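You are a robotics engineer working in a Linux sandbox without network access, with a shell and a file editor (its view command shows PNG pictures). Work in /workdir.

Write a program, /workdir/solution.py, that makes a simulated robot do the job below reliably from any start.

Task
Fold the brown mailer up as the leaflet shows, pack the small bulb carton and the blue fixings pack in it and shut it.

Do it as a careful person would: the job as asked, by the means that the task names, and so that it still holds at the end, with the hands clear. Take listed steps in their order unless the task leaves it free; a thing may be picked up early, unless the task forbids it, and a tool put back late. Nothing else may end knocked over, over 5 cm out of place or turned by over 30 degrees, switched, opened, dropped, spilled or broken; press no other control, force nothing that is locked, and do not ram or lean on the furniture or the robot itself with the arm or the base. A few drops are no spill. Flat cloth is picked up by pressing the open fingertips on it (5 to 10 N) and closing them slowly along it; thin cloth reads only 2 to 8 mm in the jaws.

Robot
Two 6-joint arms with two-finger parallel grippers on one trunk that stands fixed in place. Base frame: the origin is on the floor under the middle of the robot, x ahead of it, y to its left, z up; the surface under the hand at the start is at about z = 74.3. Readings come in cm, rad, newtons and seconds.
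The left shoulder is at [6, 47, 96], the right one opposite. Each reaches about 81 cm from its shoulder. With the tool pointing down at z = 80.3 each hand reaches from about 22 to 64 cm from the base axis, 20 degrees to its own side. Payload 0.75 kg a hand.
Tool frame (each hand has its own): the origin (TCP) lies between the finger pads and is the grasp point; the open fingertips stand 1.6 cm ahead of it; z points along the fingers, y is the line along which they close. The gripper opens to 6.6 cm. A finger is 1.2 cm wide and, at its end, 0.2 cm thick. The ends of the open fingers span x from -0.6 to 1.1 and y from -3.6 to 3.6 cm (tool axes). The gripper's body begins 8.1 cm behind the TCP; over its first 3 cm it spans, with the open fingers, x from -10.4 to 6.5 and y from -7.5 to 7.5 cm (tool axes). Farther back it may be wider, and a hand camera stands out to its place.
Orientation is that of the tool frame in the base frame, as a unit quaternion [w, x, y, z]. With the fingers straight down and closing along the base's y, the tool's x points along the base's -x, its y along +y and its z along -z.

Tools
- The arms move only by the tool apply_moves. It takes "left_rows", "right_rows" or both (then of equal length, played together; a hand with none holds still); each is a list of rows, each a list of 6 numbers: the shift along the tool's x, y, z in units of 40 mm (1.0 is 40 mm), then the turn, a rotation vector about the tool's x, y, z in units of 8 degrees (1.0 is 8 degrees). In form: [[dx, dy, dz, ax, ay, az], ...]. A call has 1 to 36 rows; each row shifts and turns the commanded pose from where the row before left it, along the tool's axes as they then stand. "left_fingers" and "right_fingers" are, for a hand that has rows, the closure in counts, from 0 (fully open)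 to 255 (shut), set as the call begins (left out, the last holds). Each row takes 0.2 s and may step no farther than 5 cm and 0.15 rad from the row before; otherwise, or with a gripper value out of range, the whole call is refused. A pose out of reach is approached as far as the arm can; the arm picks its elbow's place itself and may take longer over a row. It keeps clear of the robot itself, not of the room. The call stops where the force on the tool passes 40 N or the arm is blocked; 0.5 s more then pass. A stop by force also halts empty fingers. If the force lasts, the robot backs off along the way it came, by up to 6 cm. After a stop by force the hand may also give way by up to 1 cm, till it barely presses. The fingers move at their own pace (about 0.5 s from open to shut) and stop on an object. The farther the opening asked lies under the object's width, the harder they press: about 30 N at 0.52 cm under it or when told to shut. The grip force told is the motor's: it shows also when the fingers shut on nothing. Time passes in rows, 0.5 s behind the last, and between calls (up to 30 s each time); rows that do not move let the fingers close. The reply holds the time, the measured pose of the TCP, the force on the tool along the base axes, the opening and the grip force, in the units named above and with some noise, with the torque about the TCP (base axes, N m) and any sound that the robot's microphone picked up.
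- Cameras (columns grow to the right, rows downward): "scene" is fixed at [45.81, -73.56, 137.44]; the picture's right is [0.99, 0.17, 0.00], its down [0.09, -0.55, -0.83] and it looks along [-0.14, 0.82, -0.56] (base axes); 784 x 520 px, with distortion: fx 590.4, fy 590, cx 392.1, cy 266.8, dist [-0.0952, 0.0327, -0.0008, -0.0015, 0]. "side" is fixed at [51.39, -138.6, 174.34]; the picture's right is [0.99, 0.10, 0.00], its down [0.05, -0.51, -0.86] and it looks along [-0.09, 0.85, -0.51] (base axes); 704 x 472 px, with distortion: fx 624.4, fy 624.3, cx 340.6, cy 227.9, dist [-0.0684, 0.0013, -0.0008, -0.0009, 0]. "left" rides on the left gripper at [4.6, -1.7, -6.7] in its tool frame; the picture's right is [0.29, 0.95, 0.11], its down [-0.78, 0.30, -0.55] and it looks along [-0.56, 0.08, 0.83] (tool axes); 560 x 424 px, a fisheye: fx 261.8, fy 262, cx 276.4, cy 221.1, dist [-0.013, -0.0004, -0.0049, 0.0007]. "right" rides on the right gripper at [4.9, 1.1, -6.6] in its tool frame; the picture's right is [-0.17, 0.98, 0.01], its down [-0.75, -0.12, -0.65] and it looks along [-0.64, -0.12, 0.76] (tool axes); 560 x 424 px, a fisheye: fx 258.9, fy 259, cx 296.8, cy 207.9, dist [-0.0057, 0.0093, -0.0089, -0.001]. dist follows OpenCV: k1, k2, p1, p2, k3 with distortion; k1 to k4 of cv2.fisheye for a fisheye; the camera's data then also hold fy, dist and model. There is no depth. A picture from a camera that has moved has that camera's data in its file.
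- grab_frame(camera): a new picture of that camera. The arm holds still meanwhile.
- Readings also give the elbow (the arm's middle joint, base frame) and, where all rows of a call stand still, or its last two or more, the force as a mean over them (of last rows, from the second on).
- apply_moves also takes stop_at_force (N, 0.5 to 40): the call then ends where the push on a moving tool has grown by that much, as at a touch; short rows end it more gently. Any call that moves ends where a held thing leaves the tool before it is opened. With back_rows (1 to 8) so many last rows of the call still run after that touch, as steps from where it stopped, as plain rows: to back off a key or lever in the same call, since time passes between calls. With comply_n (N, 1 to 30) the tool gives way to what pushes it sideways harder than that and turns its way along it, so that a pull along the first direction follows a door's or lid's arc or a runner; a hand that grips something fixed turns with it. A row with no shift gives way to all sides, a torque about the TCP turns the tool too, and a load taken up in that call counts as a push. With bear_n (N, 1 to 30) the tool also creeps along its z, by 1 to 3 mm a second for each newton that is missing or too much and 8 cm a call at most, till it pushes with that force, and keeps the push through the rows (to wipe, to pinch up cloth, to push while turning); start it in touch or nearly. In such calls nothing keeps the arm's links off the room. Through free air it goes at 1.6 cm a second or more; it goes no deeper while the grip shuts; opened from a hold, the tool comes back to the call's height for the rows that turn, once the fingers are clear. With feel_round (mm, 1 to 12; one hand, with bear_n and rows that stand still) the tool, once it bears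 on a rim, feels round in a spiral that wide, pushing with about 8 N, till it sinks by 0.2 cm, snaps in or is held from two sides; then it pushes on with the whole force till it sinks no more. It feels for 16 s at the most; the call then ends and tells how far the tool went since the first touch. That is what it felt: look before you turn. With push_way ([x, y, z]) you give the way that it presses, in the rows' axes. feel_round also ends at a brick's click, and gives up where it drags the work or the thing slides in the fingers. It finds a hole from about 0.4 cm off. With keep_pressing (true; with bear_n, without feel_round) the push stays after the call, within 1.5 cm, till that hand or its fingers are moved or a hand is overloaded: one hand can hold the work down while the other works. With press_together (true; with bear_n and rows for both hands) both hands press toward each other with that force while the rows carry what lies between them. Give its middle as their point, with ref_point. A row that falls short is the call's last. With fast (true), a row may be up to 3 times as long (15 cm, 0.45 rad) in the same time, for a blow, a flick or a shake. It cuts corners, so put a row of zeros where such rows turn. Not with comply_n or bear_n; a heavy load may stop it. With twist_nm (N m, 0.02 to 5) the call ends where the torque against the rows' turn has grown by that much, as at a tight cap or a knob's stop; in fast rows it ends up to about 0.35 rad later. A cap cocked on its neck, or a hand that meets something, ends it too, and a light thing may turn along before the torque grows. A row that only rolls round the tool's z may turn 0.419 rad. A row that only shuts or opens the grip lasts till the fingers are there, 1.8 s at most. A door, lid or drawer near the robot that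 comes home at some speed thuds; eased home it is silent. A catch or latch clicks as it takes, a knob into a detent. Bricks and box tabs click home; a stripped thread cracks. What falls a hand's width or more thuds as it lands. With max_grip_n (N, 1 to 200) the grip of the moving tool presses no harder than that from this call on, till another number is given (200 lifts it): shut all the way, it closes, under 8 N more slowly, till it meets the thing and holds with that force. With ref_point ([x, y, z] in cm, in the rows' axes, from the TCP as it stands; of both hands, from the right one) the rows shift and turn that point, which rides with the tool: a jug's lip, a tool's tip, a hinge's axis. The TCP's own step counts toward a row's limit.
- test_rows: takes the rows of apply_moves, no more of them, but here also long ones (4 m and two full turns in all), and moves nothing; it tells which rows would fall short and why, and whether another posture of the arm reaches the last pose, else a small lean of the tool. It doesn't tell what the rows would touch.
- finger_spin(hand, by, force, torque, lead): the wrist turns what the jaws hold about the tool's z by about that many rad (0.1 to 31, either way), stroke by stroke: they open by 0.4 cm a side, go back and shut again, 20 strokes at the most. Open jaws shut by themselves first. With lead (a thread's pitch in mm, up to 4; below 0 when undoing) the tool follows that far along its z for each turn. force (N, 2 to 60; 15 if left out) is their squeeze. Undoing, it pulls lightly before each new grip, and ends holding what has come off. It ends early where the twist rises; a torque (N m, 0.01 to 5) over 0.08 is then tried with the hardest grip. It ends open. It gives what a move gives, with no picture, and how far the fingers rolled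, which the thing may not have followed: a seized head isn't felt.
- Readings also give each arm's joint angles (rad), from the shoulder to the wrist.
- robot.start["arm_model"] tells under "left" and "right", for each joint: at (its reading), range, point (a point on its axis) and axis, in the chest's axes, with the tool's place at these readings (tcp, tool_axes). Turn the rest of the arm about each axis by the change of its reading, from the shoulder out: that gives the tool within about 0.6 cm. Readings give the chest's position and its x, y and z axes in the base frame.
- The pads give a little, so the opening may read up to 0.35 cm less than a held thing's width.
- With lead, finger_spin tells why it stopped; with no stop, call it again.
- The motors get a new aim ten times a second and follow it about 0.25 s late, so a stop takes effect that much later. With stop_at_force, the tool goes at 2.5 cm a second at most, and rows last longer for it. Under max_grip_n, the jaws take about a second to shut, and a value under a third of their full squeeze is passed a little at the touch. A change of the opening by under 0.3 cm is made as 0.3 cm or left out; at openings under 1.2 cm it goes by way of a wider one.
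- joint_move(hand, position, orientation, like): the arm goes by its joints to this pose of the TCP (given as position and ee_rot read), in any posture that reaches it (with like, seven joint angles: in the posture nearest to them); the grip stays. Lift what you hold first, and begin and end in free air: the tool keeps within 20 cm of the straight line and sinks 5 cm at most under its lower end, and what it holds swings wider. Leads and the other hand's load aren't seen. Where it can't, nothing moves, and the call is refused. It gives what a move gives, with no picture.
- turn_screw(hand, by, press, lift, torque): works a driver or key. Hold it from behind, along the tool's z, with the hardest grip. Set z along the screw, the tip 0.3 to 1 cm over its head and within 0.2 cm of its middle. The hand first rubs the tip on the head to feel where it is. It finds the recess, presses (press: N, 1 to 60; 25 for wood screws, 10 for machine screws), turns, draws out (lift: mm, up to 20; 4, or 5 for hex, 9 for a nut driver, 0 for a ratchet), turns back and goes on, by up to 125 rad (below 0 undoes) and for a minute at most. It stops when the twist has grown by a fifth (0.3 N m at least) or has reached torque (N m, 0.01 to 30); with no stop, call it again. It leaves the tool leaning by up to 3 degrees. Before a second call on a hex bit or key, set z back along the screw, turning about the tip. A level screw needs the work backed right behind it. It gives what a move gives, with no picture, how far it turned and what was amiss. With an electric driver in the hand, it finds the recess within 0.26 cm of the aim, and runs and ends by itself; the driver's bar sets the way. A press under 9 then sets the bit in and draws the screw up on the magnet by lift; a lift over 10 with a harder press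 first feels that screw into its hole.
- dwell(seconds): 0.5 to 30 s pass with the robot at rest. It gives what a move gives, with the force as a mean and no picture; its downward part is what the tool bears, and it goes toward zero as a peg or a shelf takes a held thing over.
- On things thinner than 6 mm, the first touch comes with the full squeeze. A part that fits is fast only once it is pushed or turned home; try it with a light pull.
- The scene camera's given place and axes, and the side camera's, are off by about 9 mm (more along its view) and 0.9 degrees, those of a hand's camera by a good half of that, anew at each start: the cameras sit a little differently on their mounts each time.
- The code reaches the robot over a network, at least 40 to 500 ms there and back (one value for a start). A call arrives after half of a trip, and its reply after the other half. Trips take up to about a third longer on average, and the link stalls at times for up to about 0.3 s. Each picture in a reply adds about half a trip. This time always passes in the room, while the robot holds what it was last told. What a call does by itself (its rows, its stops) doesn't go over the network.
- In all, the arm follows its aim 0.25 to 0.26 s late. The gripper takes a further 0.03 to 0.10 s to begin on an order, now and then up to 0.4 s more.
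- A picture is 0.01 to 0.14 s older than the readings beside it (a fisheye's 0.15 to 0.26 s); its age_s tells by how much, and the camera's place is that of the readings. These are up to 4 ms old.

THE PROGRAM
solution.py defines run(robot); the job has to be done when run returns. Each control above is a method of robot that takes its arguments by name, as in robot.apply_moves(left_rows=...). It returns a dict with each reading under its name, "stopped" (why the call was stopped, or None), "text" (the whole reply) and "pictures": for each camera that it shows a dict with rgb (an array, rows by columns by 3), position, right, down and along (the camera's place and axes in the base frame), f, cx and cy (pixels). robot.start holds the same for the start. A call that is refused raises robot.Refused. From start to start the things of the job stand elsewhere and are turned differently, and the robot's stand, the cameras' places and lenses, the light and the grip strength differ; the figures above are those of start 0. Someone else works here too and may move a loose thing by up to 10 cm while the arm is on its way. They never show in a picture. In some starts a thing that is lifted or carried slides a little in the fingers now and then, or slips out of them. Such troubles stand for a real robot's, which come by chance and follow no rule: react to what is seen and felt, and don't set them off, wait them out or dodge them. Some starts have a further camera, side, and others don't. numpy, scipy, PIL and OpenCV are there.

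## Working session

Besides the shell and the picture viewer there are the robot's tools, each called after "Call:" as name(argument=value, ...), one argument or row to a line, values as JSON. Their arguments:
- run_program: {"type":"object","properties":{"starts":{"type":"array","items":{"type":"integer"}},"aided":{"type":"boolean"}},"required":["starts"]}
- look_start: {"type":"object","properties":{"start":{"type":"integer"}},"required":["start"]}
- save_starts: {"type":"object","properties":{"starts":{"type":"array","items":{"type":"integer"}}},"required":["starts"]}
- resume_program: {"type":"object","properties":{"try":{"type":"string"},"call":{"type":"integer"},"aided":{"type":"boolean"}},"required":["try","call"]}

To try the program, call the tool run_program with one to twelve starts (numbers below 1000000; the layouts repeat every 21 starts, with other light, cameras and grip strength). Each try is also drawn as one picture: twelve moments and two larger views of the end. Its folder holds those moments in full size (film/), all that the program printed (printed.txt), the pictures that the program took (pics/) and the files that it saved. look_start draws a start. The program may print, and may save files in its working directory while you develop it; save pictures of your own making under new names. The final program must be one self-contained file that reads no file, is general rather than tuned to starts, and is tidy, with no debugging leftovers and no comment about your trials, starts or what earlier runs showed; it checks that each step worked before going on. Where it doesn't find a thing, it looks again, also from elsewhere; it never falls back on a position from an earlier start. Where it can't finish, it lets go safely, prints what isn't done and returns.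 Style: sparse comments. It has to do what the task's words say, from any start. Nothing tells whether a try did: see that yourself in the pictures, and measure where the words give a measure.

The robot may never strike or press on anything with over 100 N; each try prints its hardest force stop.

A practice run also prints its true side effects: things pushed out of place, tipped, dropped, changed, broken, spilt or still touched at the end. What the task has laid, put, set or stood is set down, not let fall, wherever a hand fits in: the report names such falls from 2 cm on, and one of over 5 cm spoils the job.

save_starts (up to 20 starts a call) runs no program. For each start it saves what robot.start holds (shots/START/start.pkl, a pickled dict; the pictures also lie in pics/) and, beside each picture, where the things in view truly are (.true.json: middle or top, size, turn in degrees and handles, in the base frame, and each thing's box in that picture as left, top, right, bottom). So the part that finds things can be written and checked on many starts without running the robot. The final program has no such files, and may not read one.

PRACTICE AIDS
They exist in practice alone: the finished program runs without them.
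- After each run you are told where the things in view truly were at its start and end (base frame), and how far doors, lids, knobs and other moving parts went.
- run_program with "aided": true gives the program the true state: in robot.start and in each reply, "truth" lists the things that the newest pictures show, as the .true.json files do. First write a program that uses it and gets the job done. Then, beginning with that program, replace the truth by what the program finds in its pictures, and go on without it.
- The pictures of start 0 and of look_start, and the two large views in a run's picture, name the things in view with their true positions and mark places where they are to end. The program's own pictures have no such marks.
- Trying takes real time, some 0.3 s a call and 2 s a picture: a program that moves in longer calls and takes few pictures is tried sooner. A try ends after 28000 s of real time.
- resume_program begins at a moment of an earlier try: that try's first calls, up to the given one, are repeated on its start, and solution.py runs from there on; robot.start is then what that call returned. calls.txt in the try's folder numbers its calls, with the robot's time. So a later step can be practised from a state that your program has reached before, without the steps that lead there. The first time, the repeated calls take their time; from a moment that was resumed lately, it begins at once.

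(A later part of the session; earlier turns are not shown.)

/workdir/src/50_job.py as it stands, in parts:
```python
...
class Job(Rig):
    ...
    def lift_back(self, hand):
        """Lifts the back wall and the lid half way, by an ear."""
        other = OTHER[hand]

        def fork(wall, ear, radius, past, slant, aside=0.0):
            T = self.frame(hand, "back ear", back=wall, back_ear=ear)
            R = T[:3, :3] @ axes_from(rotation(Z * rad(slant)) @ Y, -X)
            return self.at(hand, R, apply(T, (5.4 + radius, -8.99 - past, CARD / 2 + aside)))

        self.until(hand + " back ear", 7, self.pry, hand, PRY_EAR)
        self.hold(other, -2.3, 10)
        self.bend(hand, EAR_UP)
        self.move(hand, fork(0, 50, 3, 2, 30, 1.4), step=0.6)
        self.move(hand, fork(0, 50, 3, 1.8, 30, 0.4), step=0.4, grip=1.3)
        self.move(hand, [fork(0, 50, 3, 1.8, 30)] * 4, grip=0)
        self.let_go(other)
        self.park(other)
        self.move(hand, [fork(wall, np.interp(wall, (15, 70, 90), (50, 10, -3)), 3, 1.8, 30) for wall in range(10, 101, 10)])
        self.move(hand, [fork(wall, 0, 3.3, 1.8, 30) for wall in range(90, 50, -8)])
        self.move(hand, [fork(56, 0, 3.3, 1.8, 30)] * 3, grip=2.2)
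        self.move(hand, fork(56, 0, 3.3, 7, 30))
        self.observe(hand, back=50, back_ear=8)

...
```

```bash
cd /workdir; dev/o | grep -v '^ \(File\|~\|try\)'
```

```text
== runs/049_start0
G [-0.31 -0.15 0.16] 0.5554958967509667
36 rton [-17.6 -21.1 1.6] -74.0 0 err [-0.1 0.2 -0. ] 0 [-0.1 -0. -0. ]
36 pack [19.4 32.6 0.9] -111.0 0 err [ 0.3 -0.2 0.1] -1 [-0.1 -0.1 0.1]
38 rton [-20. -15.6 1.6] -75.0 0 MISSED
40 rton [-21. -13.4 1.6] -76.0 0 err [-0.1 0.4 -0. ] 0 [-0.1 -0. -0.1]
42 rton [-21. -13.4 1.6] -76.0 0 err [-0.2 0.3 -0. ] 0 [-0.1 -0. -0.1]
47 d r -21.2,-13.1,0.9 lag -1,-2,-2 F -1,0,1 g2.98
50 d r -27.8,-18.1,1.1 lag 1,-2,0 F 1,0,3 g2.98
place 33.0 3
71 place dM 0.9,-0.3,0.0,5.2
90 place dM 0.0,0.0,0.0,-0.1
99 d l -0.1,18.3,1.3 lag -1,3,-2 F -5,5,21 g5.28 li=29
108 pry dM 0.1,-0.3,0.0,-0.0 li=9
118 d r -0.1,-18.2,1.4 lag -1,-1,-1 F -3,-6,23 g5.35 dM 0.0,-0.2,0.0,0.0 rt=2 ri=27
127 pry dM 0.1,0.1,0.0,0.3 rt=-0 ri=11
137 d l 7.5,10.7,1.2 lag -2,5,-3 F -7,9,24 g5.62 lbe=35
146 pry dM 0.3,-0.2,0.0,-0.3 lbe=15
154 d50 l 7.8,10.1,3.5 lag 1,1,-4 F 1,1,-5 g3.53 dM 0.1,0.0,0.4,-0.1 tilt2 lbe=37 rbe=2 rfe=2 ro=2
154 d50 l 7.8,10.1,3.5 lag 1,1,-4 F 1,1,-5 g3.53 dM 0.1,0.0,0.4,-0.1 tilt2
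160 bend dM 0.1,0.0,0.0,-0.1 lbe=19 rbe=1 rfe=1 rw=1 ro=-0
178 lift_back lbe=10
186 d50 l 7.8,10.0,3.3 lag 1,0,-5 F 0,2,-6 g3.48 dM 0.0,0.0,0.3,-0.0 tilt2 lbe=38 ro=2
188 d50 l 7.8,9.9,4.1 lag 1,-1,2 F 6,-3,-5 g3.48 dM 0.0,0.0,0.7,-0.0 tilt4 lbe=36 rbe=4 rfe=4 ro=4
194 bend dM 0.1,0.0,0.0,-0.1 lbe=16 rbe=1 rfe=1 ro=-0
212 lift_back lbe=10
220 d50 l 7.9,10.1,3.3 lag 2,1,-5 F 0,1,-6 g3.48 dM 0.1,0.1,0.3,-0.0 tilt2 lbe=38 ro=2
222 d50 l 7.9,9.9,4.0 lag 2,-1,2 F 7,-3,-6 g3.48 dM 0.1,0.0,0.7,0.0 tilt4 rbe=4 rfe=4 ro=4
228 bend dM 0.1,0.1,0.0,-0.0 lbe=17 rbe=1 rfe=1 ro=-0
246 lift_back dM 0.0,-0.1,0.0,-0.0 lbe=10
Traceback (most recent call last):
lib.Stuck: the back panel does not stay folded

== runs/049_start10
G [-0.07 0.32 0.03] 0.33571214737683236
36 rton [ 17.9 -22.1 1.7] -92.0 0 err [ 0.2 0.2 -0. ] 0 [ 0. -0. 0.]
36 pack [-15.6 27. 1. ] -110.0 0 err [-0.1 -0.4 -0.1] -2 [-0. 0. -0.1]
38 pack [-15.6 27. 1. ] -110.0 0 err [-0.1 -0.3 -0. ] -1 [-0. 0. -0.1]
42 d l -15.5,26.7,0.6 lag 0,-1,1 F 1,0,2 g4.12
45 d l -24.5,40.1,0.7 lag 1,-1,2 F 0,2,7 g4.12
place 33.5 3
66 place dM 1.3,-0.3,0.0,-4.3
85 place dM 0.1,0.0,0.0,-0.8
96 d l -0.2,18.3,1.5 lag -2,3,-1 F -5,6,26 g4.92 dM 0.0,0.1,0.0,-0.1 li=29
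105 pry dM 0.2,-0.5,0.0,0.2 lt=-1 li=9
116 d r -0.1,-18.4,1.3 lag -1,-4,-2 F -5,-8,22 g5.32 dM 0.0,-0.1,0.0,0.1 ri=29
125 pry dM 0.1,0.4,0.0,0.2 ri=11
134 d l 7.6,10.7,1.3 lag -1,5,-2 F -7,8,23 g5.44 dM 0.0,0.1,0.0,0.0 lbe=32
143 pry dM 0.2,-0.3,0.0,-0.6 lbe=13
151 d50 l 7.8,10.0,4.0 lag 1,0,2 F 1,1,-5 g3.52 dM 0.0,0.0,0.6,-0.1 tilt3 lbe=35 rbe=3 rfe=3 ro=3
151 d50 l 7.8,10.0,4.0 lag 1,0,2 F 1,1,-5 g3.52 dM 0.0,0.0,0.6,-0.1 tilt3
157 bend dM 0.0,0.0,0.0,-0.1 lbe=17 rbe=1 rfe=1 rw=1 ro=-0
175 lift_back lbe=14
183 d50 l 7.7,10.1,3.9 lag 0,1,1 F 2,0,-6 g3.48 dM 0.2,0.1,0.4,-0.4 tilt2 lbe=41 rbe=2 rfe=2 ro=2
183 d50 l 7.7,10.1,3.9 lag 0,1,1 F 2,0,-6 g3.48 dM 0.2,0.1,0.4,-0.4 tilt2
189 bend dM 0.2,0.1,0.0,-0.4 lbe=22 rbe=1 rfe=1 ro=-0
207 lift_back dM 0.0,0.0,0.0,-0.0 lbe=16
215 d50 l 7.7,10.2,3.8 lag 0,2,0 F 2,1,-6 g3.48 dM 0.1,0.2,0.3,-0.1 tilt2 lbe=44 ro=2
215 d50 l 7.7,10.2,3.8 lag 0,2,0 F 2,1,-6 g3.48 dM 0.1,0.2,0.3,-0.1 tilt2
221 bend dM 0.2,0.2,0.0,-0.2 lbe=23 ro=-0
239 lift_back dM 0.0,0.0,0.0,0.1 lbe=18
Traceback (most recent call last):
lib.Stuck: the back panel does not stay folded

== runs/049_start11
G [ 0.29 0.08 -0.01] -0.3708045187574806
36 rton [ 12.7 -29.1 1.6] -124.0 0 err [-0.2 0.1 0. ] -1 [-0. 0.1 0. ]
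36 pack [-13.7 21.5 0.9] -138.0 0 err [-0.1 -0.2 -0. ] 1 [-0.1 0. -0.1]
38 pack [-13.3 31.2 0.9] -139.0 0 err [-2.2 -3.6 0. ] 1 [-0. 0.1 -0.1]
40 pack [-13.3 31.2 0.9] -139.0 0 err [-0.2 -0.1 0. ] 0 [-0. 0. -0.1]
42 pack [-13.3 31.2 0.9] -139.0 0 err [-0.2 -0.2 0. ] 0 [ 0. 0. -0.1]
46 d l -13.5,31.1,0.4 lag 0,1,-1 F -2,1,2 g3.95
49 d l -21.7,35.4,0.4 lag -3,1,0 F -3,3,6 g3.95
place 29.5 3
70 place dM 0.9,-0.6,0.0,-4.3
81 d l -0.1,18.4,1.5 lag -1,4,-1 F -6,8,26 g5.21 dM 0.0,0.1,0.0,0.1 li=29
90 pry dM 0.1,-0.4,0.0,0.4 li=9
101 d r 0.0,-18.4,1.3 lag 0,-4,-2 F -4,-8,21 g5.35 dM 0.0,-0.1,0.0,0.0 ri=28
110 pry dM 0.1,0.3,0.0,0.0 ri=11
119 d l 7.6,10.7,1.4 lag 0,5,-1 F -6,9,23 g5.63 dM 0.0,0.1,0.0,0.2 lbe=34
128 pry dM 0.1,-0.2,0.0,-0.0 lbe=14
136 d50 l 8.0,10.1,3.9 lag 3,1,0 F 0,2,-6 g3.53 dM 0.1,0.1,0.5,-0.2 tilt3 lbe=36 rbe=3 rfe=3 ro=3
136 d50 l 8.0,10.1,3.9 lag 3,1,0 F 0,2,-6 g3.53 dM 0.1,0.1,0.5,-0.2 tilt3
142 bend dM 0.1,0.1,0.0,-0.2 lbe=19 rbe=1 rfe=1 rw=1 ro=-0
160 lift_back dM -0.1,0.0,0.0,0.0 lbe=15
168 d50 l 7.8,10.0,3.9 lag 1,0,1 F 1,0,-6 g3.50 dM 0.1,0.1,0.4,-0.0 tilt2 lbe=42 rbe=2 rfe=2 ro=2
168 d50 l 7.8,10.0,3.9 lag 1,0,1 F 1,0,-6 g3.50 dM 0.1,0.1,0.4,-0.0 tilt2
174 bend dM 0.1,0.1,0.0,-0.2 lbe=23 rbe=1 rfe=1 ro=0
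192 lift_back lbe=17
200 d50 l 8.0,9.9,4.0 lag 3,-1,2 F 1,1,-6 g3.53 dM 0.1,0.2,0.3,-0.2 tilt2 lbe=46 ro=2
200 d50 l 8.0,9.9,4.0 lag 3,-1,2 F 1,1,-6 g3.53 dM 0.1,0.2,0.3,-0.2 tilt2
206 bend dM 0.1,0.2,0.0,-0.2 lbe=26 ro=-0
224 lift_back dM 0.0,0.0,0.0,-0.0 lbe=19
Traceback (most recent call last):
lib.Stuck: the back panel does not stay folded

== runs/049_start8
G [-0.57 1.05 -0.11] 0.7541169407649194
36 rton [ -6. -26.8 1.7] -94.0 0 err [-0.1 0.3 -0.1] 1 [-0.2 -0. -0.1]
36 pack [10.5 21.1 1. ] -117.0 0 err [ 0.1 -0.1 -0.1] 0 [ 0.1 0.1 -0.2]
38 rton [ -6. -26.8 1.7] -94.0 0 err [-0. 0.3 -0.1] 0 [-0.1 -0.1 -0.1]
41 d r -5.8,-26.4,1.4 lag 0,2,2 F 1,-1,3 g3.10
44 d r -3.3,-41.6,1.5 lag 6,4,4 F -1,1,2 g3.10
48 pack [10.5 21.1 1. ] -117.0 0 err [ 0. -0.1 -0.1] 0 [-0.1 0. -0.2]
52 d l 10.3,20.9,0.5 lag -2,-1,1 F 1,0,3 g3.81
55 d l 10.7,23.2,0.5 lag -4,0,0 F -4,0,5 g3.81
place 33.0 3
76 place dM 1.2,1.0,0.0,3.0
95 place dM 0.1,0.1,0.0,0.6
106 d l -0.2,18.3,1.2 lag -2,3,-3 F -3,2,19 g5.48 dM 0.0,0.1,0.0,-0.1 li=30
115 pry dM 0.1,-0.1,0.0,-0.2 li=11
126 d r -0.3,-18.3,1.3 lag -3,-3,-2 F -5,-7,22 g5.48 dM 0.0,-0.2,0.0,0.1 ri=30
135 pry dM 0.1,0.1,0.0,0.2 ri=12
143 d l 7.9,10.5,1.2 lag 2,3,-3 F -5,8,21 g5.81 lbe=35
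152 pry dM 0.1,-0.1,0.0,0.2 lbe=16
160 d50 l 7.8,10.2,3.4 lag 1,2,-4 F 0,0,-4 g3.51 dM 0.0,0.0,0.4,-0.2 tilt2 lbe=36 rbe=2 rfe=2 ro=2
161 d50 l 7.8,9.9,3.9 lag 1,-1,1 F 2,-1,-6 g3.51 dM 0.0,-0.1,0.6,-0.2 tilt3 lbe=37
167 bend dM 0.0,0.0,0.0,-0.2 lbe=17 rbe=1 rfe=1 rw=1 ro=-0
185 lift_back lbe=10
193 d50 l 7.9,10.1,3.6 lag 2,1,-3 F -2,2,-5 g3.51 dM 0.0,0.0,0.4,-0.2 tilt2 lbe=38 rfe=2 ro=2
193 d50 l 7.9,10.1,3.6 lag 2,1,-3 F -2,2,-5 g3.51 dM 0.0,0.0,0.4,-0.2 tilt2
199 bend dM 0.0,0.0,0.0,-0.2 lbe=16 ro=-0
217 lift_back lbe=9
225 d50 l 7.8,10.0,3.5 lag 1,0,-3 F 0,1,-5 g3.51 dM 0.1,-0.1,0.4,-0.3 tilt2 lbe=37 rbe=2 ro=2
225 d50 l 7.8,10.0,3.5 lag 1,0,-3 F 0,1,-5 g3.51 dM 0.1,-0.1,0.4,-0.3 tilt2
231 bend dM 0.0,0.0,0.0,-0.1 lbe=15 rbe=1 rfe=1 ro=-0
249 lift_back lbe=11
Traceback (most recent call last):
lib.Stuck: the back panel does not stay folded
```

```bash
cd /workdir && sed -i 's/self.bend(hand, EAR_UP)/self.bend(hand, EAR_UP, release=False)/' src/50_job.py && dev/dry 8 | tail -1; cat > dev/o <<'E'
#!/bin/bash
# dev/o [first tag] : log of the last run from the first line that matches
cd /workdir
n=${RUN:-$(ls runs | tail -1 | cut -d_ -f1)}
for d in runs/${n}_*; do echo "== $d"; sed -n "/${1:-.}/,\$p" $d/out.txt | grep -v '^ \+\(File\|~\|try\|raise\|\^\)\|^Traceback' | tr -s ' ' | cut -c1-200 | ${F:-cat}; done
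E
```

```text
calls 571 time 1037
```

Call:
run_program(
  starts=[8,10,0,11],
  aided=true,
)

```text
start 8: the program ran to its end; ended at 1470 s after 709 calls; force stops 0; side effects: none; picture: runs/050_start8/film.png
truly, at the start (base frame, cm): brown mailer middle [36.7, 12.2, 73.4], turned -73.0 degrees; small bulb carton middle [38.6, -15.2, 74.9], turned -94.0 degrees; brown mailer inside top [37.0, 12.3, 73.6], turned -73.0 degrees; blue fixings pack middle [40.7, 35.4, 74.2], turned -117.0 degrees; brown mailer right front ear middle [32.1, -1.0, 73.4], turned to -0.0 degrees (shut 90.0, open 0.0); brown mailer right outer wall middle [40.2, 0.5, 73.4], turned to -0.0 degrees (shut 90.0, open 0.0); brown mailer right wall top middle [41.1, -2.6, 73.4], turned to 0.0 degrees (shut 90.0, open 0.0); brown mailer right inner wall middle [42.0, -5.7, 73.4], turned to 0.0 degrees (shut 90.0, open 0.0); brown mailer front wall middle [28.7, 9.9, 73.4], turned to 0.0 degrees (shut 90.0, open 0.0); brown mailer right back ear middle [47.7, 3.7, 73.4], turned to 0.0 degrees (shut 90.0, open 0.0); brown mailer left back ear middle [41.2, 25.4, 73.4], turned to 0.0 degrees (shut 90.0, open 0.0); brown mailer left lid wing middle [49.5, 26.8, 73.4], turned to 0.0 degrees (shut 90.0, open 0.0); brown mailer back wall middle [44.6, 14.6, 73.4], turned to -0.0 degrees (shut 90.0, open 0.0); brown mailer left wall top middle [32.2, 27.1, 73.4], turned to 0.0 degrees (shut 90.0, open 0.0); brown mailer left inner wall middle [31.3, 30.1, 73.4], turned to 0.0 degrees (shut 90.0, open 0.0); brown mailer left outer wall middle [33.1, 24.0, 73.4], turned to -0.0 degrees (shut 90.0, open 0.0)
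truly, at the end (base frame, cm): brown mailer middle [36.3, -1.3, 73.4], turned -88.0 degrees; small bulb carton middle [37.1, -4.9, 75.2], turned -151.0 degrees; brown mailer inside top [36.7, -1.3, 73.6], turned -88.0 degrees; blue fixings pack middle [37.0, 2.2, 74.5], turned 0.0 degrees; brown mailer right wall top middle [36.6, -10.3, 79.3], turned to 77.4 degrees (shut 90.0, open 0.0); brown mailer left wall top middle [36.0, 7.7, 79.3], turned to 79.4 degrees (shut 90.0, open 0.0); brown mailer right outer wall middle [36.6, -10.6, 76.4], turned to 89.7 degrees (shut 90.0, open 0.0); brown mailer right lid wing middle [36.6, -9.5, 76.9], turned to 89.0 degrees (shut 90.0, open 0.0); brown mailer right inner wall middle [36.6, -9.9, 76.5], turned to 101.7 degrees (shut 90.0, open 0.0); brown mailer right back ear middle [39.6, -10.2, 76.1], turned to 89.5 degrees (shut 90.0, open 0.0); brown mailer right front ear middle [33.5, -10.4, 76.2], turned to 89.5 degrees (shut 90.0, open 0.0); brown mailer left outer wall middle [36.0, 8.1, 76.4], turned to 89.6 degrees (shut 90.0, open 0.0); brown mailer left back ear middle [39.0, 7.8, 76.1], turned to 89.5 degrees (shut 90.0, open 0.0); brown mailer left lid wing middle [36.1, 7.0, 76.9], turned to 89.0 degrees (shut 90.0, open 0.0); brown mailer left inner wall middle [36.1, 7.4, 76.5], turned to 99.8 degrees (shut 90.0, open 0.0); brown mailer left front ear middle [33.0, 7.6, 76.2], turned to 89.5 degrees (shut 90.0, open 0.0)
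truly, parts that move: brown mailer right front ear turns from 90 (shut) to 0 (open) degrees: -0 at the start, -34.3 to 153.3 on the way, 89.5 at the end; brown mailer right outer wall turns from 90 (shut) to 0 (open) degrees: -0 at the start, -0.1 to 90.4 on the way, 89.7 at the end; brown mailer right wall top turns from 90 (shut) to 0 (open) degrees: 0 at the start, -0.2 to 93.1 on the way, 77.4 at the end; brown mailer right inner wall turns from 90 (shut) to 0 (open) degrees: 0 at the start, 0 to 111.2 on the way, 101.7 at the end; brown mailer front wall turns from 90 (shut) to 0 (open) degrees: 0 at the start, 0 to 151 on the way, 89.1 at the end; brown mailer right back ear turns from 90 (shut) to 0 (open) degrees: 0 at the start, -15.2 to 154.2 on the way, 89.5 at the end; brown mailer left back ear turns from 90 (shut) to 0 (open) degrees: 0 at the start, -15.9 to 160.4 on the way, 89.5 at the end; brown mailer left lid wing turns from 90 (shut) to 0 (open) degrees: 0 at the start, 0 to 162.8 on the way, 89 at the end

start 10: the program ran to its end; ended at 1384 s after 716 calls; force stops 0; side effects: none; picture: runs/050_start10/film.png
truly, at the start (base frame, cm): brown mailer middle [39.5, -8.8, 74.0], turned -125.0 degrees; small bulb carton middle [41.4, -37.2, 75.5], turned -92.0 degrees; brown mailer inside top [39.9, -9.0, 74.2], turned -125.0 degrees; blue fixings pack middle [42.4, 22.3, 74.8], turned -110.0 degrees; brown mailer left front ear middle [39.4, 5.2, 74.0], turned to -0.0 degrees (shut 90.0, open 0.0); brown mailer front wall middle [32.8, -4.0, 74.0], turned to 0.0 degrees (shut 90.0, open 0.0); brown mailer right wall top middle [30.6, -21.4, 74.0], turned to 0.0 degrees (shut 90.0, open 0.0); brown mailer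 right outer wall middle [32.5, -18.8, 74.0], turned to -0.0 degrees (shut 90.0, open 0.0); brown mailer right inner wall middle [28.7, -24.0, 74.0], turned to 0.0 degrees (shut 90.0, open 0.0); brown mailer right back ear middle [39.6, -22.8, 74.0], turned to 0.0 degrees (shut 90.0, open 0.0); brown mailer left outer wall middle [46.6, 1.2, 74.0], turned to -0.0 degrees (shut 90.0, open 0.0); brown mailer left wall top middle [48.5, 3.8, 74.0], turned to 0.0 degrees (shut 90.0, open 0.0); brown mailer left inner wall middle [50.3, 6.4, 74.0], turned to 0.0 degrees (shut 90.0, open 0.0); brown mailer right front ear middle [26.3, -13.4, 74.0], turned to -0.0 degrees (shut 90.0, open 0.0); brown mailer right lid wing middle [47.0, -26.8, 74.0], turned to 0.0 degrees (shut 90.0, open 0.0); brown mailer back wall middle [46.3, -13.6, 74.0], turned to -0.0 degrees (shut 90.0, open 0.0)
truly, at the end (base frame, cm): brown mailer middle [35.6, -1.0, 74.0], turned -87.0 degrees; small bulb carton middle [36.4, -3.1, 75.8], turned 39.0 degrees; brown mailer inside top [36.0, -1.0, 74.2], turned -87.0 degrees; blue fixings pack middle [36.0, 2.6, 75.1], turned 3.0 degrees; brown mailer right wall top middle [36.1, -10.0, 79.9], turned to 79.2 degrees (shut 90.0, open 0.0); brown mailer left wall top middle [35.1, 8.0, 79.9], turned to 83.9 degrees (shut 90.0, open 0.0); brown mailer right outer wall middle [36.1, -10.3, 77.0], turned to 89.6 degrees (shut 90.0, open 0.0); brown mailer right lid wing middle [36.1, -9.2, 77.5], turned to 89.0 degrees (shut 90.0, open 0.0); brown mailer right inner wall middle [36.1, -9.6, 77.1], turned to 100.0 degrees (shut 90.0, open 0.0); brown mailer right back ear middle [39.1, -9.8, 76.7], turned to 89.5 degrees (shut 90.0, open 0.0); brown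 mailer left outer wall middle [35.0, 8.4, 77.0], turned to 89.5 degrees (shut 90.0, open 0.0); brown mailer left back ear middle [38.0, 8.2, 76.7], turned to 89.5 degrees (shut 90.0, open 0.0); brown mailer right front ear middle [33.0, -10.2, 76.8], turned to 89.5 degrees (shut 90.0, open 0.0); brown mailer left lid wing middle [35.2, 7.2, 77.5], turned to 89.0 degrees (shut 90.0, open 0.0); brown mailer left inner wall middle [35.1, 7.6, 77.1], turned to 95.3 degrees (shut 90.0, open 0.0); brown mailer left front ear middle [32.0, 7.8, 76.8], turned to 89.5 degrees (shut 90.0, open 0.0)
truly, parts that move: brown mailer left front ear turns from 90 (shut) to 0 (open) degrees: -0 at the start, -30.3 to 152.8 on the way, 89.5 at the end; brown mailer front wall turns from 90 (shut) to 0 (open) degrees: 0 at the start, 0 to 149.4 on the way, 89.2 at the end; brown mailer right wall top turns from 90 (shut) to 0 (open) degrees: 0 at the start, -0.1 to 99.2 on the way, 79.2 at the end; brown mailer right outer wall turns from 90 (shut) to 0 (open) degrees: -0 at the start, -0.1 to 90.4 on the way, 89.6 at the end; brown mailer right inner wall turns from 90 (shut) to 0 (open) degrees: 0 at the start, 0 to 107.8 on the way, 100 at the end; brown mailer right back ear turns from 90 (shut) to 0 (open) degrees: 0 at the start, -19.3 to 156.9 on the way, 89.5 at the end; brown mailer left outer wall turns from 90 (shut) to 0 (open) degrees: -0 at the start, -1.1 to 90.4 on the way, 89.5 at the end; brown mailer left wall top turns from 90 (shut) to 0 (open) degrees: 0 at the start, -3.2 to 92.6 on the way, 83.9 at the end

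start 0: the program ran to its end; ended at 898 s after 487 calls; force stops 12, the hardest at 49 N; side effects: spares box front is still touched; picture: runs/050_start0/film.png
truly, at the start (base frame, cm): brown mailer middle [37.2, 3.2, 74.5], turned -48.0 degrees; small bulb carton middle [38.0, -24.3, 75.9], turned -74.0 degrees; brown mailer inside top [37.5, 3.4, 74.6], turned -48.0 degrees; blue fixings pack middle [30.0, 40.4, 75.2], turned -111.0 degrees; brown mailer left back ear middle [35.7, 17.1, 74.5], turned to 0.0 degrees (shut 90.0, open 0.0); brown mailer left lid wing middle [42.7, 21.9, 74.5], turned to 0.0 degrees (shut 90.0, open 0.0); brown mailer right front ear middle [38.6, -10.7, 74.5], turned to -0.0 degrees (shut 90.0, open 0.0); brown mailer left wall top middle [26.9, 14.8, 74.5], turned to 0.0 degrees (shut 90.0, open 0.0); brown mailer left inner wall middle [24.8, 17.1, 74.5], turned to 0.0 degrees (shut 90.0, open 0.0); brown mailer left outer wall middle [29.0, 12.3, 74.5], turned to -0.0 degrees (shut 90.0, open 0.0); brown mailer front wall middle [31.0, -2.3, 74.5], turned to 0.0 degrees (shut 90.0, open 0.0); brown mailer right outer wall middle [45.3, -6.0, 74.5], turned to -0.0 degrees (shut 90.0, open 0.0); brown mailer back wall middle [43.4, 8.7, 74.5], turned to -0.0 degrees (shut 90.0, open 0.0); brown mailer right wall top middle [47.5, -8.4, 74.5], turned to 0.0 degrees (shut 90.0, open 0.0); brown mailer lid middle [49.5, 14.1, 74.5], turned to -0.0 degrees (shut 90.0, open 0.0); brown mailer right inner wall middle [49.6, -10.8, 74.5], turned to 0.0 degrees (shut 90.0, open 0.0)
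truly, at the end (base frame, cm): brown mailer middle [35.8, 2.1, 74.5], turned -88.0 degrees; small bulb carton middle [28.3, -29.0, 75.9], turned -75.0 degrees; brown mailer inside top [36.2, 2.1, 74.6], turned -88.0 degrees; blue fixings pack middle [30.0, 40.4, 75.2], turned -111.0 degrees; brown mailer front wall middle [30.2, 1.9, 77.3], turned to 87.5 degrees (shut 90.0, open 0.0); brown mailer right front ear middle [33.0, -7.3, 77.3], turned to 82.5 degrees (shut 90.0, open 0.0); brown mailer right back ear middle [39.6, -7.3, 77.5], turned to 76.6 degrees (shut 90.0, open 0.0); brown mailer right outer wall middle [36.3, -10.2, 74.5], turned to 0.5 degrees (shut 90.0, open 0.0); brown mailer back wall middle [41.5, 2.3, 77.4], turned to 82.6 degrees (shut 90.0, open 0.0); brown mailer right wall top middle [36.4, -13.4, 74.5], turned to 0.4 degrees (shut 90.0, open 0.0); brown mailer left lid wing middle [42.1, 12.7, 85.5], turned to 1.4 degrees (shut 90.0, open 0.0); brown mailer left front ear middle [32.2, 11.1, 77.3], turned to 85.3 degrees (shut 90.0, open 0.0); brown mailer lid middle [42.6, 2.4, 85.4], turned to 0.3 degrees (shut 90.0, open 0.0); brown mailer right lid wing middle [43.0, -7.9, 85.5], turned to 1.2 degrees (shut 90.0, open 0.0); brown mailer right inner wall middle [36.6, -16.5, 75.1], turned to 10.9 degrees (shut 90.0, open 0.0); brown mailer left inner wall middle [35.3, 12.2, 81.0], turned to 41.7 degrees (shut 90.0, open 0.0)
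truly, parts that move: brown mailer left back ear turns from 90 (shut) to 0 (open) degrees: 0 at the start, -22.9 to 156.3 on the way, 84.1 at the end; brown mailer left lid wing turns from 90 (shut) to 0 (open) degrees: 0 at the start, 0 to 6 on the way, 1.4 at the end; brown mailer right front ear turns from 90 (shut) to 0 (open) degrees: -0 at the start, -31.9 to 152.5 on the way, 82.5 at the end; brown mailer left wall top turns from 90 (shut) to 0 (open) degrees: 0 at the start, -0.2 to 100.6 on the way, 59.4 at the end; brown mailer left inner wall turns from 90 (shut) to 0 (open) degrees: 0 at the start, 0 to 113.2 on the way, 41.7 at the end; brown mailer left outer wall turns from 90 (shut) to 0 (open) degrees: -0 at the start, -0.1 to 90.5 on the way, 52 at the end; brown mailer front wall turns from 90 (shut) to 0 (open) degrees: 0 at the start, 0 to 150.5 on the way, 87.5 at the end; brown mailer right outer wall turns from 90 (shut) to 0 (open) degrees: -0 at the start, -0 to 4 on the way, 0.5 at the end

start 11: the program ran to its end; ended at 881 s after 460 calls; force stops 0; side effects: spares box left side is still touched; spares box left inner is still touched; picture: runs/050_start11/film.png
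truly, at the start (base frame, cm): brown mailer middle [30.1, -8.8, 73.3], turned -118.0 degrees; small bulb carton middle [27.6, -40.5, 74.7], turned -124.0 degrees; brown mailer inside top [30.4, -9.0, 73.4], turned -118.0 degrees; blue fixings pack middle [28.1, 16.6, 74.0], turned -138.0 degrees; brown mailer left outer wall middle [35.8, 2.0, 73.3], turned to -0.0 degrees (shut 90.0, open 0.0); brown mailer left wall top middle [37.4, 4.9, 73.3], turned to 0.0 degrees (shut 90.0, open 0.0); brown mailer left inner wall middle [38.9, 7.7, 73.3], turned to 0.0 degrees (shut 90.0, open 0.0); brown mailer left front ear middle [28.2, 5.1, 73.3], turned to -0.0 degrees (shut 90.0, open 0.0); brown mailer left back ear middle [42.6, -2.6, 73.3], turned to 0.0 degrees (shut 90.0, open 0.0); brown mailer front wall middle [22.8, -4.9, 73.3], turned to 0.0 degrees (shut 90.0, open 0.0); brown mailer back wall middle [37.4, -12.7, 73.3], turned to -0.0 degrees (shut 90.0, open 0.0); brown mailer left lid wing middle [49.5, -7.5, 73.3], turned to 0.0 degrees (shut 90.0, open 0.0); brown mailer lid middle [44.6, -16.6, 73.3], turned to -0.0 degrees (shut 90.0, open 0.0); brown mailer right outer wall middle [24.3, -19.6, 73.3], turned to -0.0 degrees (shut 90.0, open 0.0); brown mailer right front ear middle [17.5, -15.0, 73.3], turned to -0.0 degrees (shut 90.0, open 0.0); brown mailer right back ear middle [31.9, -22.7, 73.3], turned to 0.0 degrees (shut 90.0, open 0.0)
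truly, at the end (base frame, cm): brown mailer middle [35.8, 0.8, 73.6], turned -90.0 degrees; small bulb carton middle [27.6, -40.5, 74.7], turned -124.0 degrees; brown mailer inside top [36.2, 0.8, 73.7], turned -90.0 degrees; blue fixings pack middle [28.0, 32.6, 74.0], turned -138.0 degrees; brown mailer left inner wall middle [35.7, 9.5, 76.4], turned to 98.3 degrees (shut 90.0, open 0.0); brown mailer left outer wall middle [35.7, 10.2, 76.2], turned to 89.6 degrees (shut 90.0, open 0.0); brown mailer left front ear middle [32.6, 9.8, 76.2], turned to 89.5 degrees (shut 90.0, open 0.0); brown mailer left wall top middle [35.7, 9.9, 79.2], turned to 82.1 degrees (shut 90.0, open 0.0); brown mailer left back ear middle [38.9, 9.9, 76.2], turned to 89.5 degrees (shut 90.0, open 0.0); brown mailer front wall middle [30.3, 0.8, 76.5], turned to 88.0 degrees (shut 90.0, open 0.0); brown mailer left lid wing middle [41.5, 11.4, 84.4], turned to 1.4 degrees (shut 90.0, open 0.0); brown mailer back wall middle [41.3, 0.9, 76.5], turned to 87.8 degrees (shut 90.0, open 0.0); brown mailer lid middle [41.6, 1.1, 84.6], turned to -0.3 degrees (shut 90.0, open 0.0); brown mailer right lid wing middle [41.6, -9.2, 85.0], turned to 1.2 degrees (shut 90.0, open 0.0); brown mailer right inner wall middle [35.8, -16.7, 77.4], turned to 11.9 degrees (shut 90.0, open 0.0); brown mailer right wall top middle [35.8, -14.6, 75.0], turned to 28.2 degrees (shut 90.0, open 0.0)
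truly, parts that move: brown mailer left outer wall turns from 90 (shut) to 0 (open) degrees: -0 at the start, -0.1 to 90.4 on the way, 89.6 at the end; brown mailer left wall top turns from 90 (shut) to 0 (open) degrees: 0 at the start, -0.4 to 96.6 on the way, 82.1 at the end; brown mailer left inner wall turns from 90 (shut) to 0 (open) degrees: 0 at the start, 0 to 108.3 on the way, 98.3 at the end; brown mailer left front ear turns from 90 (shut) to 0 (open) degrees: -0 at the start, -41.1 to 150 on the way, 89.5 at the end; brown mailer left back ear turns from 90 (shut) to 0 (open) degrees: 0 at the start, -26.2 to 157.7 on the way, 89.5 at the end; brown mailer front wall turns from 90 (shut) to 0 (open) degrees: 0 at the start, 0 to 152.6 on the way, 88 at the end; brown mailer back wall turns from 90 (shut) to 0 (open) degrees: -0 at the start, -0 to 144.1 on the way, 87.8 at the end; brown mailer left lid wing turns from 90 (shut) to 0 (open) degrees: 0 at the start, 0 to 1.6 on the way, 1.4 at the end
```

```bash
cd /workdir; F="grep -v lag" dev/o lift_back
```

```text
== runs/050_start0
169 lift_back dM -0.1,0.4,0.0,0.4 F=1 B=42 lbe=8 rw=1 ro=0
186 bend B=76 L=1 lbe=-3 rbe=-3
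199 bend B=82 L=1 lbe=-3 rbe=-7
220 place dM -1.2,0.1,0.0,1.8 B=77 rfe=1
237 pry dM 0.2,0.1,0.0,-0.7 F=11
254 bend F=83 lfe=-13 rfe=-13
275 place dM 0.5,0.0,0.0,0.4 B=76 L=0
290 bend rbe=77
303 bend rfe=83
316 fold_box F=88
327 bend lbe=80
339 bend lfe=85
351 bend dM 0.0,0.0,0.0,0.0 F=88 B=83 lw=2
365 bend dM -0.4,0.3,0.0,2.3 F=89 B=83 L=1 lw=2
379 bend dM -0.3,0.3,0.0,1.2 F=88 B=83 L=1
390 raise_side lbe=80 lfe=85 lo=40 lt=1 li=13
 ! 402 stopped in row 4 (left hand): the held thing left the tool; the commanded pose is now the measured one []
418 lock_side dM 0.4,-0.2,0.0,-1.8 lbe=80 lfe=85 lo=52 lt=39 li=66
 ! 428 stopped in row 7 (left hand): the force on the tool passed its limit at 40 N (the readings are from after the stop); the commanded pose is now the measured one []
 ! 430 stopped in row 10 (left hand): the force on the tool passed its limit at 40 N (the readings are from after the stop); the commanded pose is now the measured one []
 ! 432 stopped in row 17 (left hand): the force on the tool passed its limit at 40 N (the readings are from after the stop); the commanded pose is now the measured one []
 ! 439 stopped in row 2 (left hand): the force on the tool passed its limit at 47 N (the readings are from after the stop); the commanded pose is now the measured one []
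 ! 442 stopped in row 2 (left hand): the force on the tool passed its limit at 49 N (the readings are from after the stop); the commanded pose is now the measured one []
452 lock_side dM -0.1,0.1,0.0,0.5 B=83 lbe=84 lfe=85 lo=52 lt=58 li=46
 ! 461 stopped in row 6 (left hand): the force on the tool passed its limit at 40 N (the readings are from after the stop); the commanded pose is now the measured one []
 ! 463 stopped in row 11 (left hand): the force on the tool passed its limit at 40 N (the readings are from after the stop); the commanded pose is now the measured one []
 ! 465 stopped in row 17 (left hand): the force on the tool passed its limit at 40 N (the readings are from after the stop); the commanded pose is now the measured one []
 ! 470 stopped in row 2 (left hand): the force on the tool passed its limit at 40 N (the readings are from after the stop); the commanded pose is now the measured one []
 ! 472 stopped in row 5 (left hand): the force on the tool passed its limit at 40 N (the readings are from after the stop); the commanded pose is now the measured one []
 ! 474 stopped in row 5 (left hand): the force on the tool passed its limit at 44 N (the readings are from after the stop); the commanded pose is now the measured one []
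 ! 476 stopped in row 6 (left hand): the force on the tool passed its limit at 40 N (the readings are from after the stop); the commanded pose is now the measured one []
487 lock_side dM -0.5,0.5,0.0,1.3 B=83 L=0 lbe=84 lfe=85 lo=52 lt=59 li=42
 j.fold_box()
 self.until(hand + " inner", 85, self.roll_over, hand)
lib.Stuck: the left inner panel does not stay folded

== runs/050_start10
170 lift_back dM 0.3,0.7,0.0,1.0 B=42 lbe=7 lfe=1 rbe=1 rfe=1 rw=1 ro=0
187 bend B=76 L=1 lbe=-3 rbe=-3
200 bend B=82 L=1 lbe=-3 rbe=-6
221 place dM -1.4,0.5,0.0,2.0 B=77 lt=0
240 place dM 0.1,0.2,0.0,0.6
258 pry dM 0.2,0.1,0.0,0.1 F=10
273 bend F=76 lfe=-3 rfe=-3
286 bend F=86 lfe=-12 rfe=-12
307 place dM 0.8,-0.1,0.0,1.6 B=75 L=0
322 bend rbe=80
333 bend rfe=80
346 fold_box F=88
359 bend lbe=86
370 bend lfe=79
381 bend B=82
394 bend dM -0.2,0.1,0.0,1.0 F=88 B=82 L=1 lw=2
408 bend dM -0.3,0.2,0.0,1.4 F=88 B=82 L=1
419 raise_side dM 0.1,-0.1,0.0,-0.8 lbe=86 lfe=82 lo=39 lt=1 li=13
 ! 434 None ['heard: click, click']
443 lock_side B=88
456 fold_box dM 0.0,0.0,0.1,-0.1 tilt1 lt=82 li=99
467 raise_side dM 0.0,0.0,0.1,-0.1 tilt1 rbe=83 rfe=83 ro=41 rt=1 ri=14
 ! 479 stopped in row 4 (right hand): the held thing left the tool; the commanded pose is now the measured one []
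 ! 483 None ['heard: click, click']
492 lock_side dM -0.4,0.1,0.2,0.5 tilt2 B=89 lt=84 li=96 rt=79
504 fold_box dM 0.2,-0.2,0.0,-0.9 F=89
506 rton [ 6.3 -36.8 1.7] -92.0 0 err [ 0.1 0.1 -0.1] 0 [-0.1 -0. -0. ]
522 rton [ 0.2 -3.7 2. ] -1.0 0 MISSED
529 pack
531 pack [ 5.1 38.8 1. ] -111.0 0 err [-0.1 -0.3 -0. ] 0 [-0. 0. -0.1]
549 pack [0.3 3.3 1.2] -2.0 0 MISSED
556 pack
566 shut_box dM -0.1,0.0,0.1,-0.1 tilt1
580 fold_tuck T=53
593 shut_box dM 0.3,-0.1,0.0,-0.4 F=91
 ! 600 None ['the left wrist leant on something, up to 5 N']
607 fold_wing rw=-2
621 fold_wing rw=8
635 fold_wing L=0 rw=89
645 shut_box dM 0.0,0.0,0.0,-0.0 lw=1
655 shut_box dM 0.0,-0.6,0.0,0.3
670 fold_wing lw=85
680 shut_box
716 shut_lid dM -0.7,-0.2,0.0,4.6
== runs/050_start11
148 lift_back dM 0.3,0.5,0.0,1.1 F=1 B=42 lbe=7 rbe=1 rfe=1 rw=1 ro=0
167 bend B=78 lbe=-3 rbe=-1
181 bend B=84 L=1 T=-1 lbe=-3 rbe=-9
202 place dM -1.5,0.2,0.0,-0.0 B=78 L=0
221 place dM 0.1,-0.1,0.0,-0.0
238 pry dM 2.0,-0.2,0.0,0.1 F=8 B=73
253 bend F=77 lfe=-5 rfe=-5
266 bend F=87 lfe=-18 rfe=-18
287 place dM 1.3,-0.4,0.0,0.5
306 place dM -0.3,0.0,0.0,0.1
321 bend rbe=76
332 bend rfe=78
345 fold_box F=88
357 bend lbe=84
368 bend lfe=76
379 bend B=85
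390 raise_side lbe=84 lfe=82 lo=39 lt=1 li=13
 ! 405 None ['heard: click, click']
414 lock_side B=88 li=99
427 fold_box
438 raise_side dM 0.1,0.0,0.2,0.1 tilt2 ro=6 rt=27 ri=12
449 raise_side dM 0.0,0.0,0.2,-0.0 tilt2
460 raise_side dM 0.0,0.0,0.2,-0.0 tilt2 rt=28
 j.fold_box()
 self.until(hand + " outer", 28, self.raise_side, hand)
lib.Stuck: the right outer panel does not stay folded

== runs/050_start8
182 lift_back dM 0.2,0.6,0.0,-0.5 F=1 B=43 lbe=10 rw=1 ro=0
200 bend B=78 lbe=0 rbe=-1
212 bend B=82 L=1 lbe=-3 rbe=-5
233 place dM -2.1,0.5,0.0,-2.2 B=76 L=0 rfe=1
252 place dM -0.1,-0.2,0.0,-1.0
269 pry dM 0.4,0.1,0.0,-0.2 F=11
286 bend F=85 lfe=-15 rfe=-15
307 place dM 1.6,-0.1,0.0,2.0 B=75
326 place dM 0.0,0.0,0.0,0.6
341 bend rbe=80
353 bend rfe=83
366 fold_box F=89
377 bend lbe=83
388 bend lfe=81
401 bend B=82 lw=1
414 bend dM -0.2,0.2,0.0,1.5 F=88 B=82 lw=2
428 bend dM -0.3,0.4,0.0,1.9 F=87 B=82
439 raise_side lbe=83 lfe=82 lo=40 lt=1 li=14
 ! 451 stopped in row 4 (left hand): the held thing left the tool; the commanded pose is now the measured one []
467 lock_side dM 0.4,-0.8,0.1,-2.2 L=1 lt=75
482 fold_box dM 0.1,-0.1,0.1,-0.2 tilt1 lt=78
493 raise_side dM 0.0,0.0,0.1,0.2 tilt1 lt=79 li=102 rbe=80 rfe=83 ro=40 rt=1 ri=14
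 ! 505 stopped in row 4 (right hand): the held thing left the tool; the commanded pose is now the measured one []
 ! 507 None ['heard: click, click']
519 lock_side dM 0.1,0.0,0.1,0.4 tilt1 B=87
532 fold_box dM 0.0,-0.2,0.0,-0.1
534 rton [ 12.2 -24.4 1.7] -94.0 0 err [ 0.1 0. -0.1] 0 [-0.2 -0. -0.1]
536 rton [ 12.2 -24.4 1.7] -94.0 0 err [ 0.1 0.1 -0.1] 0 [-0.2 -0.1 -0.1]
552 rton [ 0.4 -3.5 2. ] 179.0 0 MISSED
559 pack
561 pack [ 2.9 38.4 1. ] -117.0 0 err [ 0.1 -0.1 -0.1] 0 [-0.1 0. -0.2]
575 pack [0.7 3.3 1.3] -2.0 0 MISSED
582 pack
592 shut_box dM 0.1,-0.1,0.0,-0.5
605 fold_tuck B=88 T=55
618 shut_box dM 0.3,-0.1,0.0,-0.1 F=91
633 fold_wing rw=88
643 shut_box
653 shut_box dM 0.3,0.0,0.0,-0.1
667 fold_wing lw=86
677 shut_box
709 shut_lid dM -1.0,-0.5,0.0,3.7
```

```bash
cd /workdir && tr -s ' ' < runs/050_start0/out.txt | awk '$1>=150 && $1<=418' | cut -c1-130; echo; tr -s ' ' < runs/050_start11/out.txt | awk '($1>=222 && $1<=240) || ($1>=414 && $1<=440)' | cut -c1-130
```

```text
151 d50 l 7.8,10.2,3.5 lag 1,2,-3 F 0,1,-6 g3.50 dM 0.1,0.0,0.4,-0.3 tilt2 lbe=36 rbe=2 rfe=2 ro=2
169 lift_back dM -0.1,0.4,0.0,0.4 F=1 B=42 lbe=8 rw=1 ro=0
177 d153 l 0.1,8.0,4.3 lag 12,2,2 F 9,-1,2 g0.00 dM -1.0,0.2,0.0,3.3 B=138 L=2 lbe=-3 lw=2 rbe=-4
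179 d153 l -1.1,7.9,4.2 lag 0,1,2 F 8,3,6 g0.00 B=144 L=7 lbe=-17 rbe=-16
186 bend B=76 L=1 lbe=-3 rbe=-3
190 d153 l 0.0,7.5,4.8 lag 11,-2,7 F 8,-1,4 g0.00 dM 0.0,0.0,0.0,-0.1 B=142 L=10 lbe=-8 rbe=-9
192 d153 l -1.2,7.7,4.3 lag -1,-1,2 F 5,-2,8 g0.00 dM -0.2,0.1,0.0,0.7 L=14 lbe=-23 rbe=-22
199 bend B=82 L=1 lbe=-3 rbe=-7
220 place dM -1.2,0.1,0.0,1.8 B=77 rfe=1
228 d r -7.9,-6.1,1.4 lag -2,-1,0 F -7,-8,26 g5.95 dM 0.0,0.0,0.0,-0.7 F=28
237 pry dM 0.2,0.1,0.0,-0.7 F=11
245 d158 r 0.6,2.6,4.7 lag -1,3,11 F -14,-17,18 g4.44 dM 0.6,-0.1,0.0,1.8 F=142 lfe=-8 rfe=-8
248 d158 r 0.9,2.5,4.0 lag 2,2,4 F -8,-9,23 g4.34 F=150 lfe=-32 rfe=-32
254 bend F=83 lfe=-13 rfe=-13
275 place dM 0.5,0.0,0.0,0.4 B=76 L=0
283 d156 r 3.9,-5.9,2.5 lag 0,0,1 F -3,-4,4 g0.00 dM 0.0,0.0,0.0,0.0 B=68 rbe=151
283 d156 r 3.9,-5.9,2.5 lag 0,0,1 F -3,-4,4 g0.00
290 bend rbe=77
294 d153 r -3.7,-5.7,2.0 lag -3,3,2 F -3,-3,3 g0.00 F=75 rfe=152
296 d153 r -3.4,-5.9,1.7 lag -1,1,0 F 0,0,1 g0.00 rfe=149
303 bend rfe=83
316 fold_box F=88
320 d156 l 4.5,5.6,2.5 lag 3,-3,-1 F -4,4,4 g0.00 lbe=156
320 d156 l 4.5,5.6,2.5 lag 3,-3,-1 F -4,4,4 g0.00
327 bend lbe=80
331 d153 l -3.2,5.6,1.5 lag 0,-5,0 F -2,4,2 g0.00 lfe=159
332 d153 l -3.3,5.8,1.4 lag 0,-3,-1 F 3,-2,0 g0.00
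339 bend lfe=85
343 d93 l 6.0,7.5,7.6 lag -1,-3,-4 F 8,-2,-6 g0.00 dM 0.0,0.0,0.1,-0.0 tilt1 B=93 lw=3
344 d93 l 5.9,7.6,8.0 lag -2,-2,-1 F 8,-3,-6 g0.00 dM -0.1,0.0,0.2,0.1 tilt2 F=90
351 bend dM 0.0,0.0,0.0,0.0 F=88 B=83 lw=2
355 d105 l 5.0,7.7,8.1 lag 8,-1,2 F 9,-2,0 g0.00 dM -0.4,0.1,0.4,0.6 tilt4 F=92 B=93 L=4 lw=6
358 d105 l 4.4,8.0,8.0 lag 2,2,1 F 11,-1,0 g0.00 dM -0.7,0.3,0.4,2.3 tilt4 L=6 lw=3
365 bend dM -0.4,0.3,0.0,2.3 F=89 B=83 L=1 lw=2
369 d120 l 4.1,8.4,7.8 lag 20,7,7 F 14,-2,1 g0.00 dM -0.9,0.5,0.4,3.4 tilt4 F=92 B=93 L=7 lw=4
372 d120 l 3.5,8.7,7.5 lag 13,10,4 F 13,6,7 g0.00 dM -1.2,0.7,0.2,5.9 tilt2 L=11 lw=2
379 bend dM -0.3,0.3,0.0,1.2 F=88 B=83 L=1
382 d0 l 0.5,18.4,1.2 lag 6,-3,-1 F 0,1,4 g3.50 dM 0.0,0.0,0.0,-0.2 lo=1 li=12
383 d90 17 l 0.3,6.5,9.9 lag 3,-2,-2 F -5,6,2 g3.50 dM 0.1,-0.1,0.0,-1.0 B=80 lbe=89 lfe=89 lo=86 lt=8 li=21
390 raise_side lbe=80 lfe=85 lo=40 lt=1 li=13
394 d82 5 15 l -0.3,11.5,9.4 lag 2,-3,-2 F -3,6,1 g4.18 dM 0.0,0.0,0.0,-0.0 B=78 lbe=87 lfe=89 lo=82 lt=4 li=17
395 d90 8 18 l -0.1,10.5,7.7 lag 4,-4,0 F -2,6,4 g4.18 lbe=90 lfe=90 lo=90 lt=8 li=20
396 d90 50 20 l -0.1,9.3,6.4 lag 3,-4,-2 F -3,6,6 g4.20 lt=39 li=29
397 d90 75 25 l -0.1,9.0,5.3 lag 4,-1,-3 F -5,7,6 g4.18 lbe=95 lt=66 li=34
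398 d90 80 35 l 0.0,7.6,4.3 lag 5,0,-3 F -3,5,4 g4.20 B=80 lbe=97 lt=74 li=42
399 d90 83 55 l -0.1,7.5,2.9 lag 5,-2,-1 F -3,4,3 g4.20 lbe=95 lt=71 li=64
404 d90 90 90 l -0.6,8.8,1.2 lag 1,0,-1 F 6,-9,-11 g0.89 dM 0.1,-0.1,0.2,-0.2 tilt2 F=89 B=81 lbe=90 lt=67 li=113
405 d90 90 90 l -0.5,8.8,1.2 lag 2,0,2 F -3,5,8 g0.84 dM 0.2,-0.1,0.1,-0.4 tilt1
406 d90 90 90 l -0.5,8.9,1.1 lag 2,0,1 F -2,6,12 g0.84 F=88 lt=68 li=112
407 d90 90 90 l -0.5,8.9,1.1 lag 2,0,1 F -3,6,18 g0.86
408 d90 90 90 l -0.4,8.9,1.0 lag 3,0,0 F 8,-10,4 g0.84 lt=67 li=113
409 d90 90 90 l -0.5,9.0,1.0 lag 2,1,0 F -2,6,19 g0.86 dM 0.2,-0.1,0.0,-0.3 B=82 lt=70 li=110
418 lock_side dM 0.4,-0.2,0.0,-1.8 lbe=80 lfe=85 lo=52 lt=39 li=66

229 d r -8.2,-5.9,1.1 lag -5,1,-3 F -6,-4,22 g5.56 dM 0.0,0.0,0.0,-0.0 F=26
238 pry dM 2.0,-0.2,0.0,0.1 F=8 B=73
414 lock_side B=88 li=99
427 fold_box
430 d0 r 0.6,-20.3,1.1 lag 7,-14,-2 F -10,-16,18 g3.50 dM 0.0,0.0,0.1,-0.1 tilt1 lt=81
431 d90 17 r -0.2,-7.1,9.9 lag -2,-2,-2 F -5,-5,2 g3.50 dM 0.1,0.1,0.3,0.2 tilt2
438 raise_side dM 0.1,0.0,0.2,0.1 tilt2 ro=6 rt=27 ri=12
```

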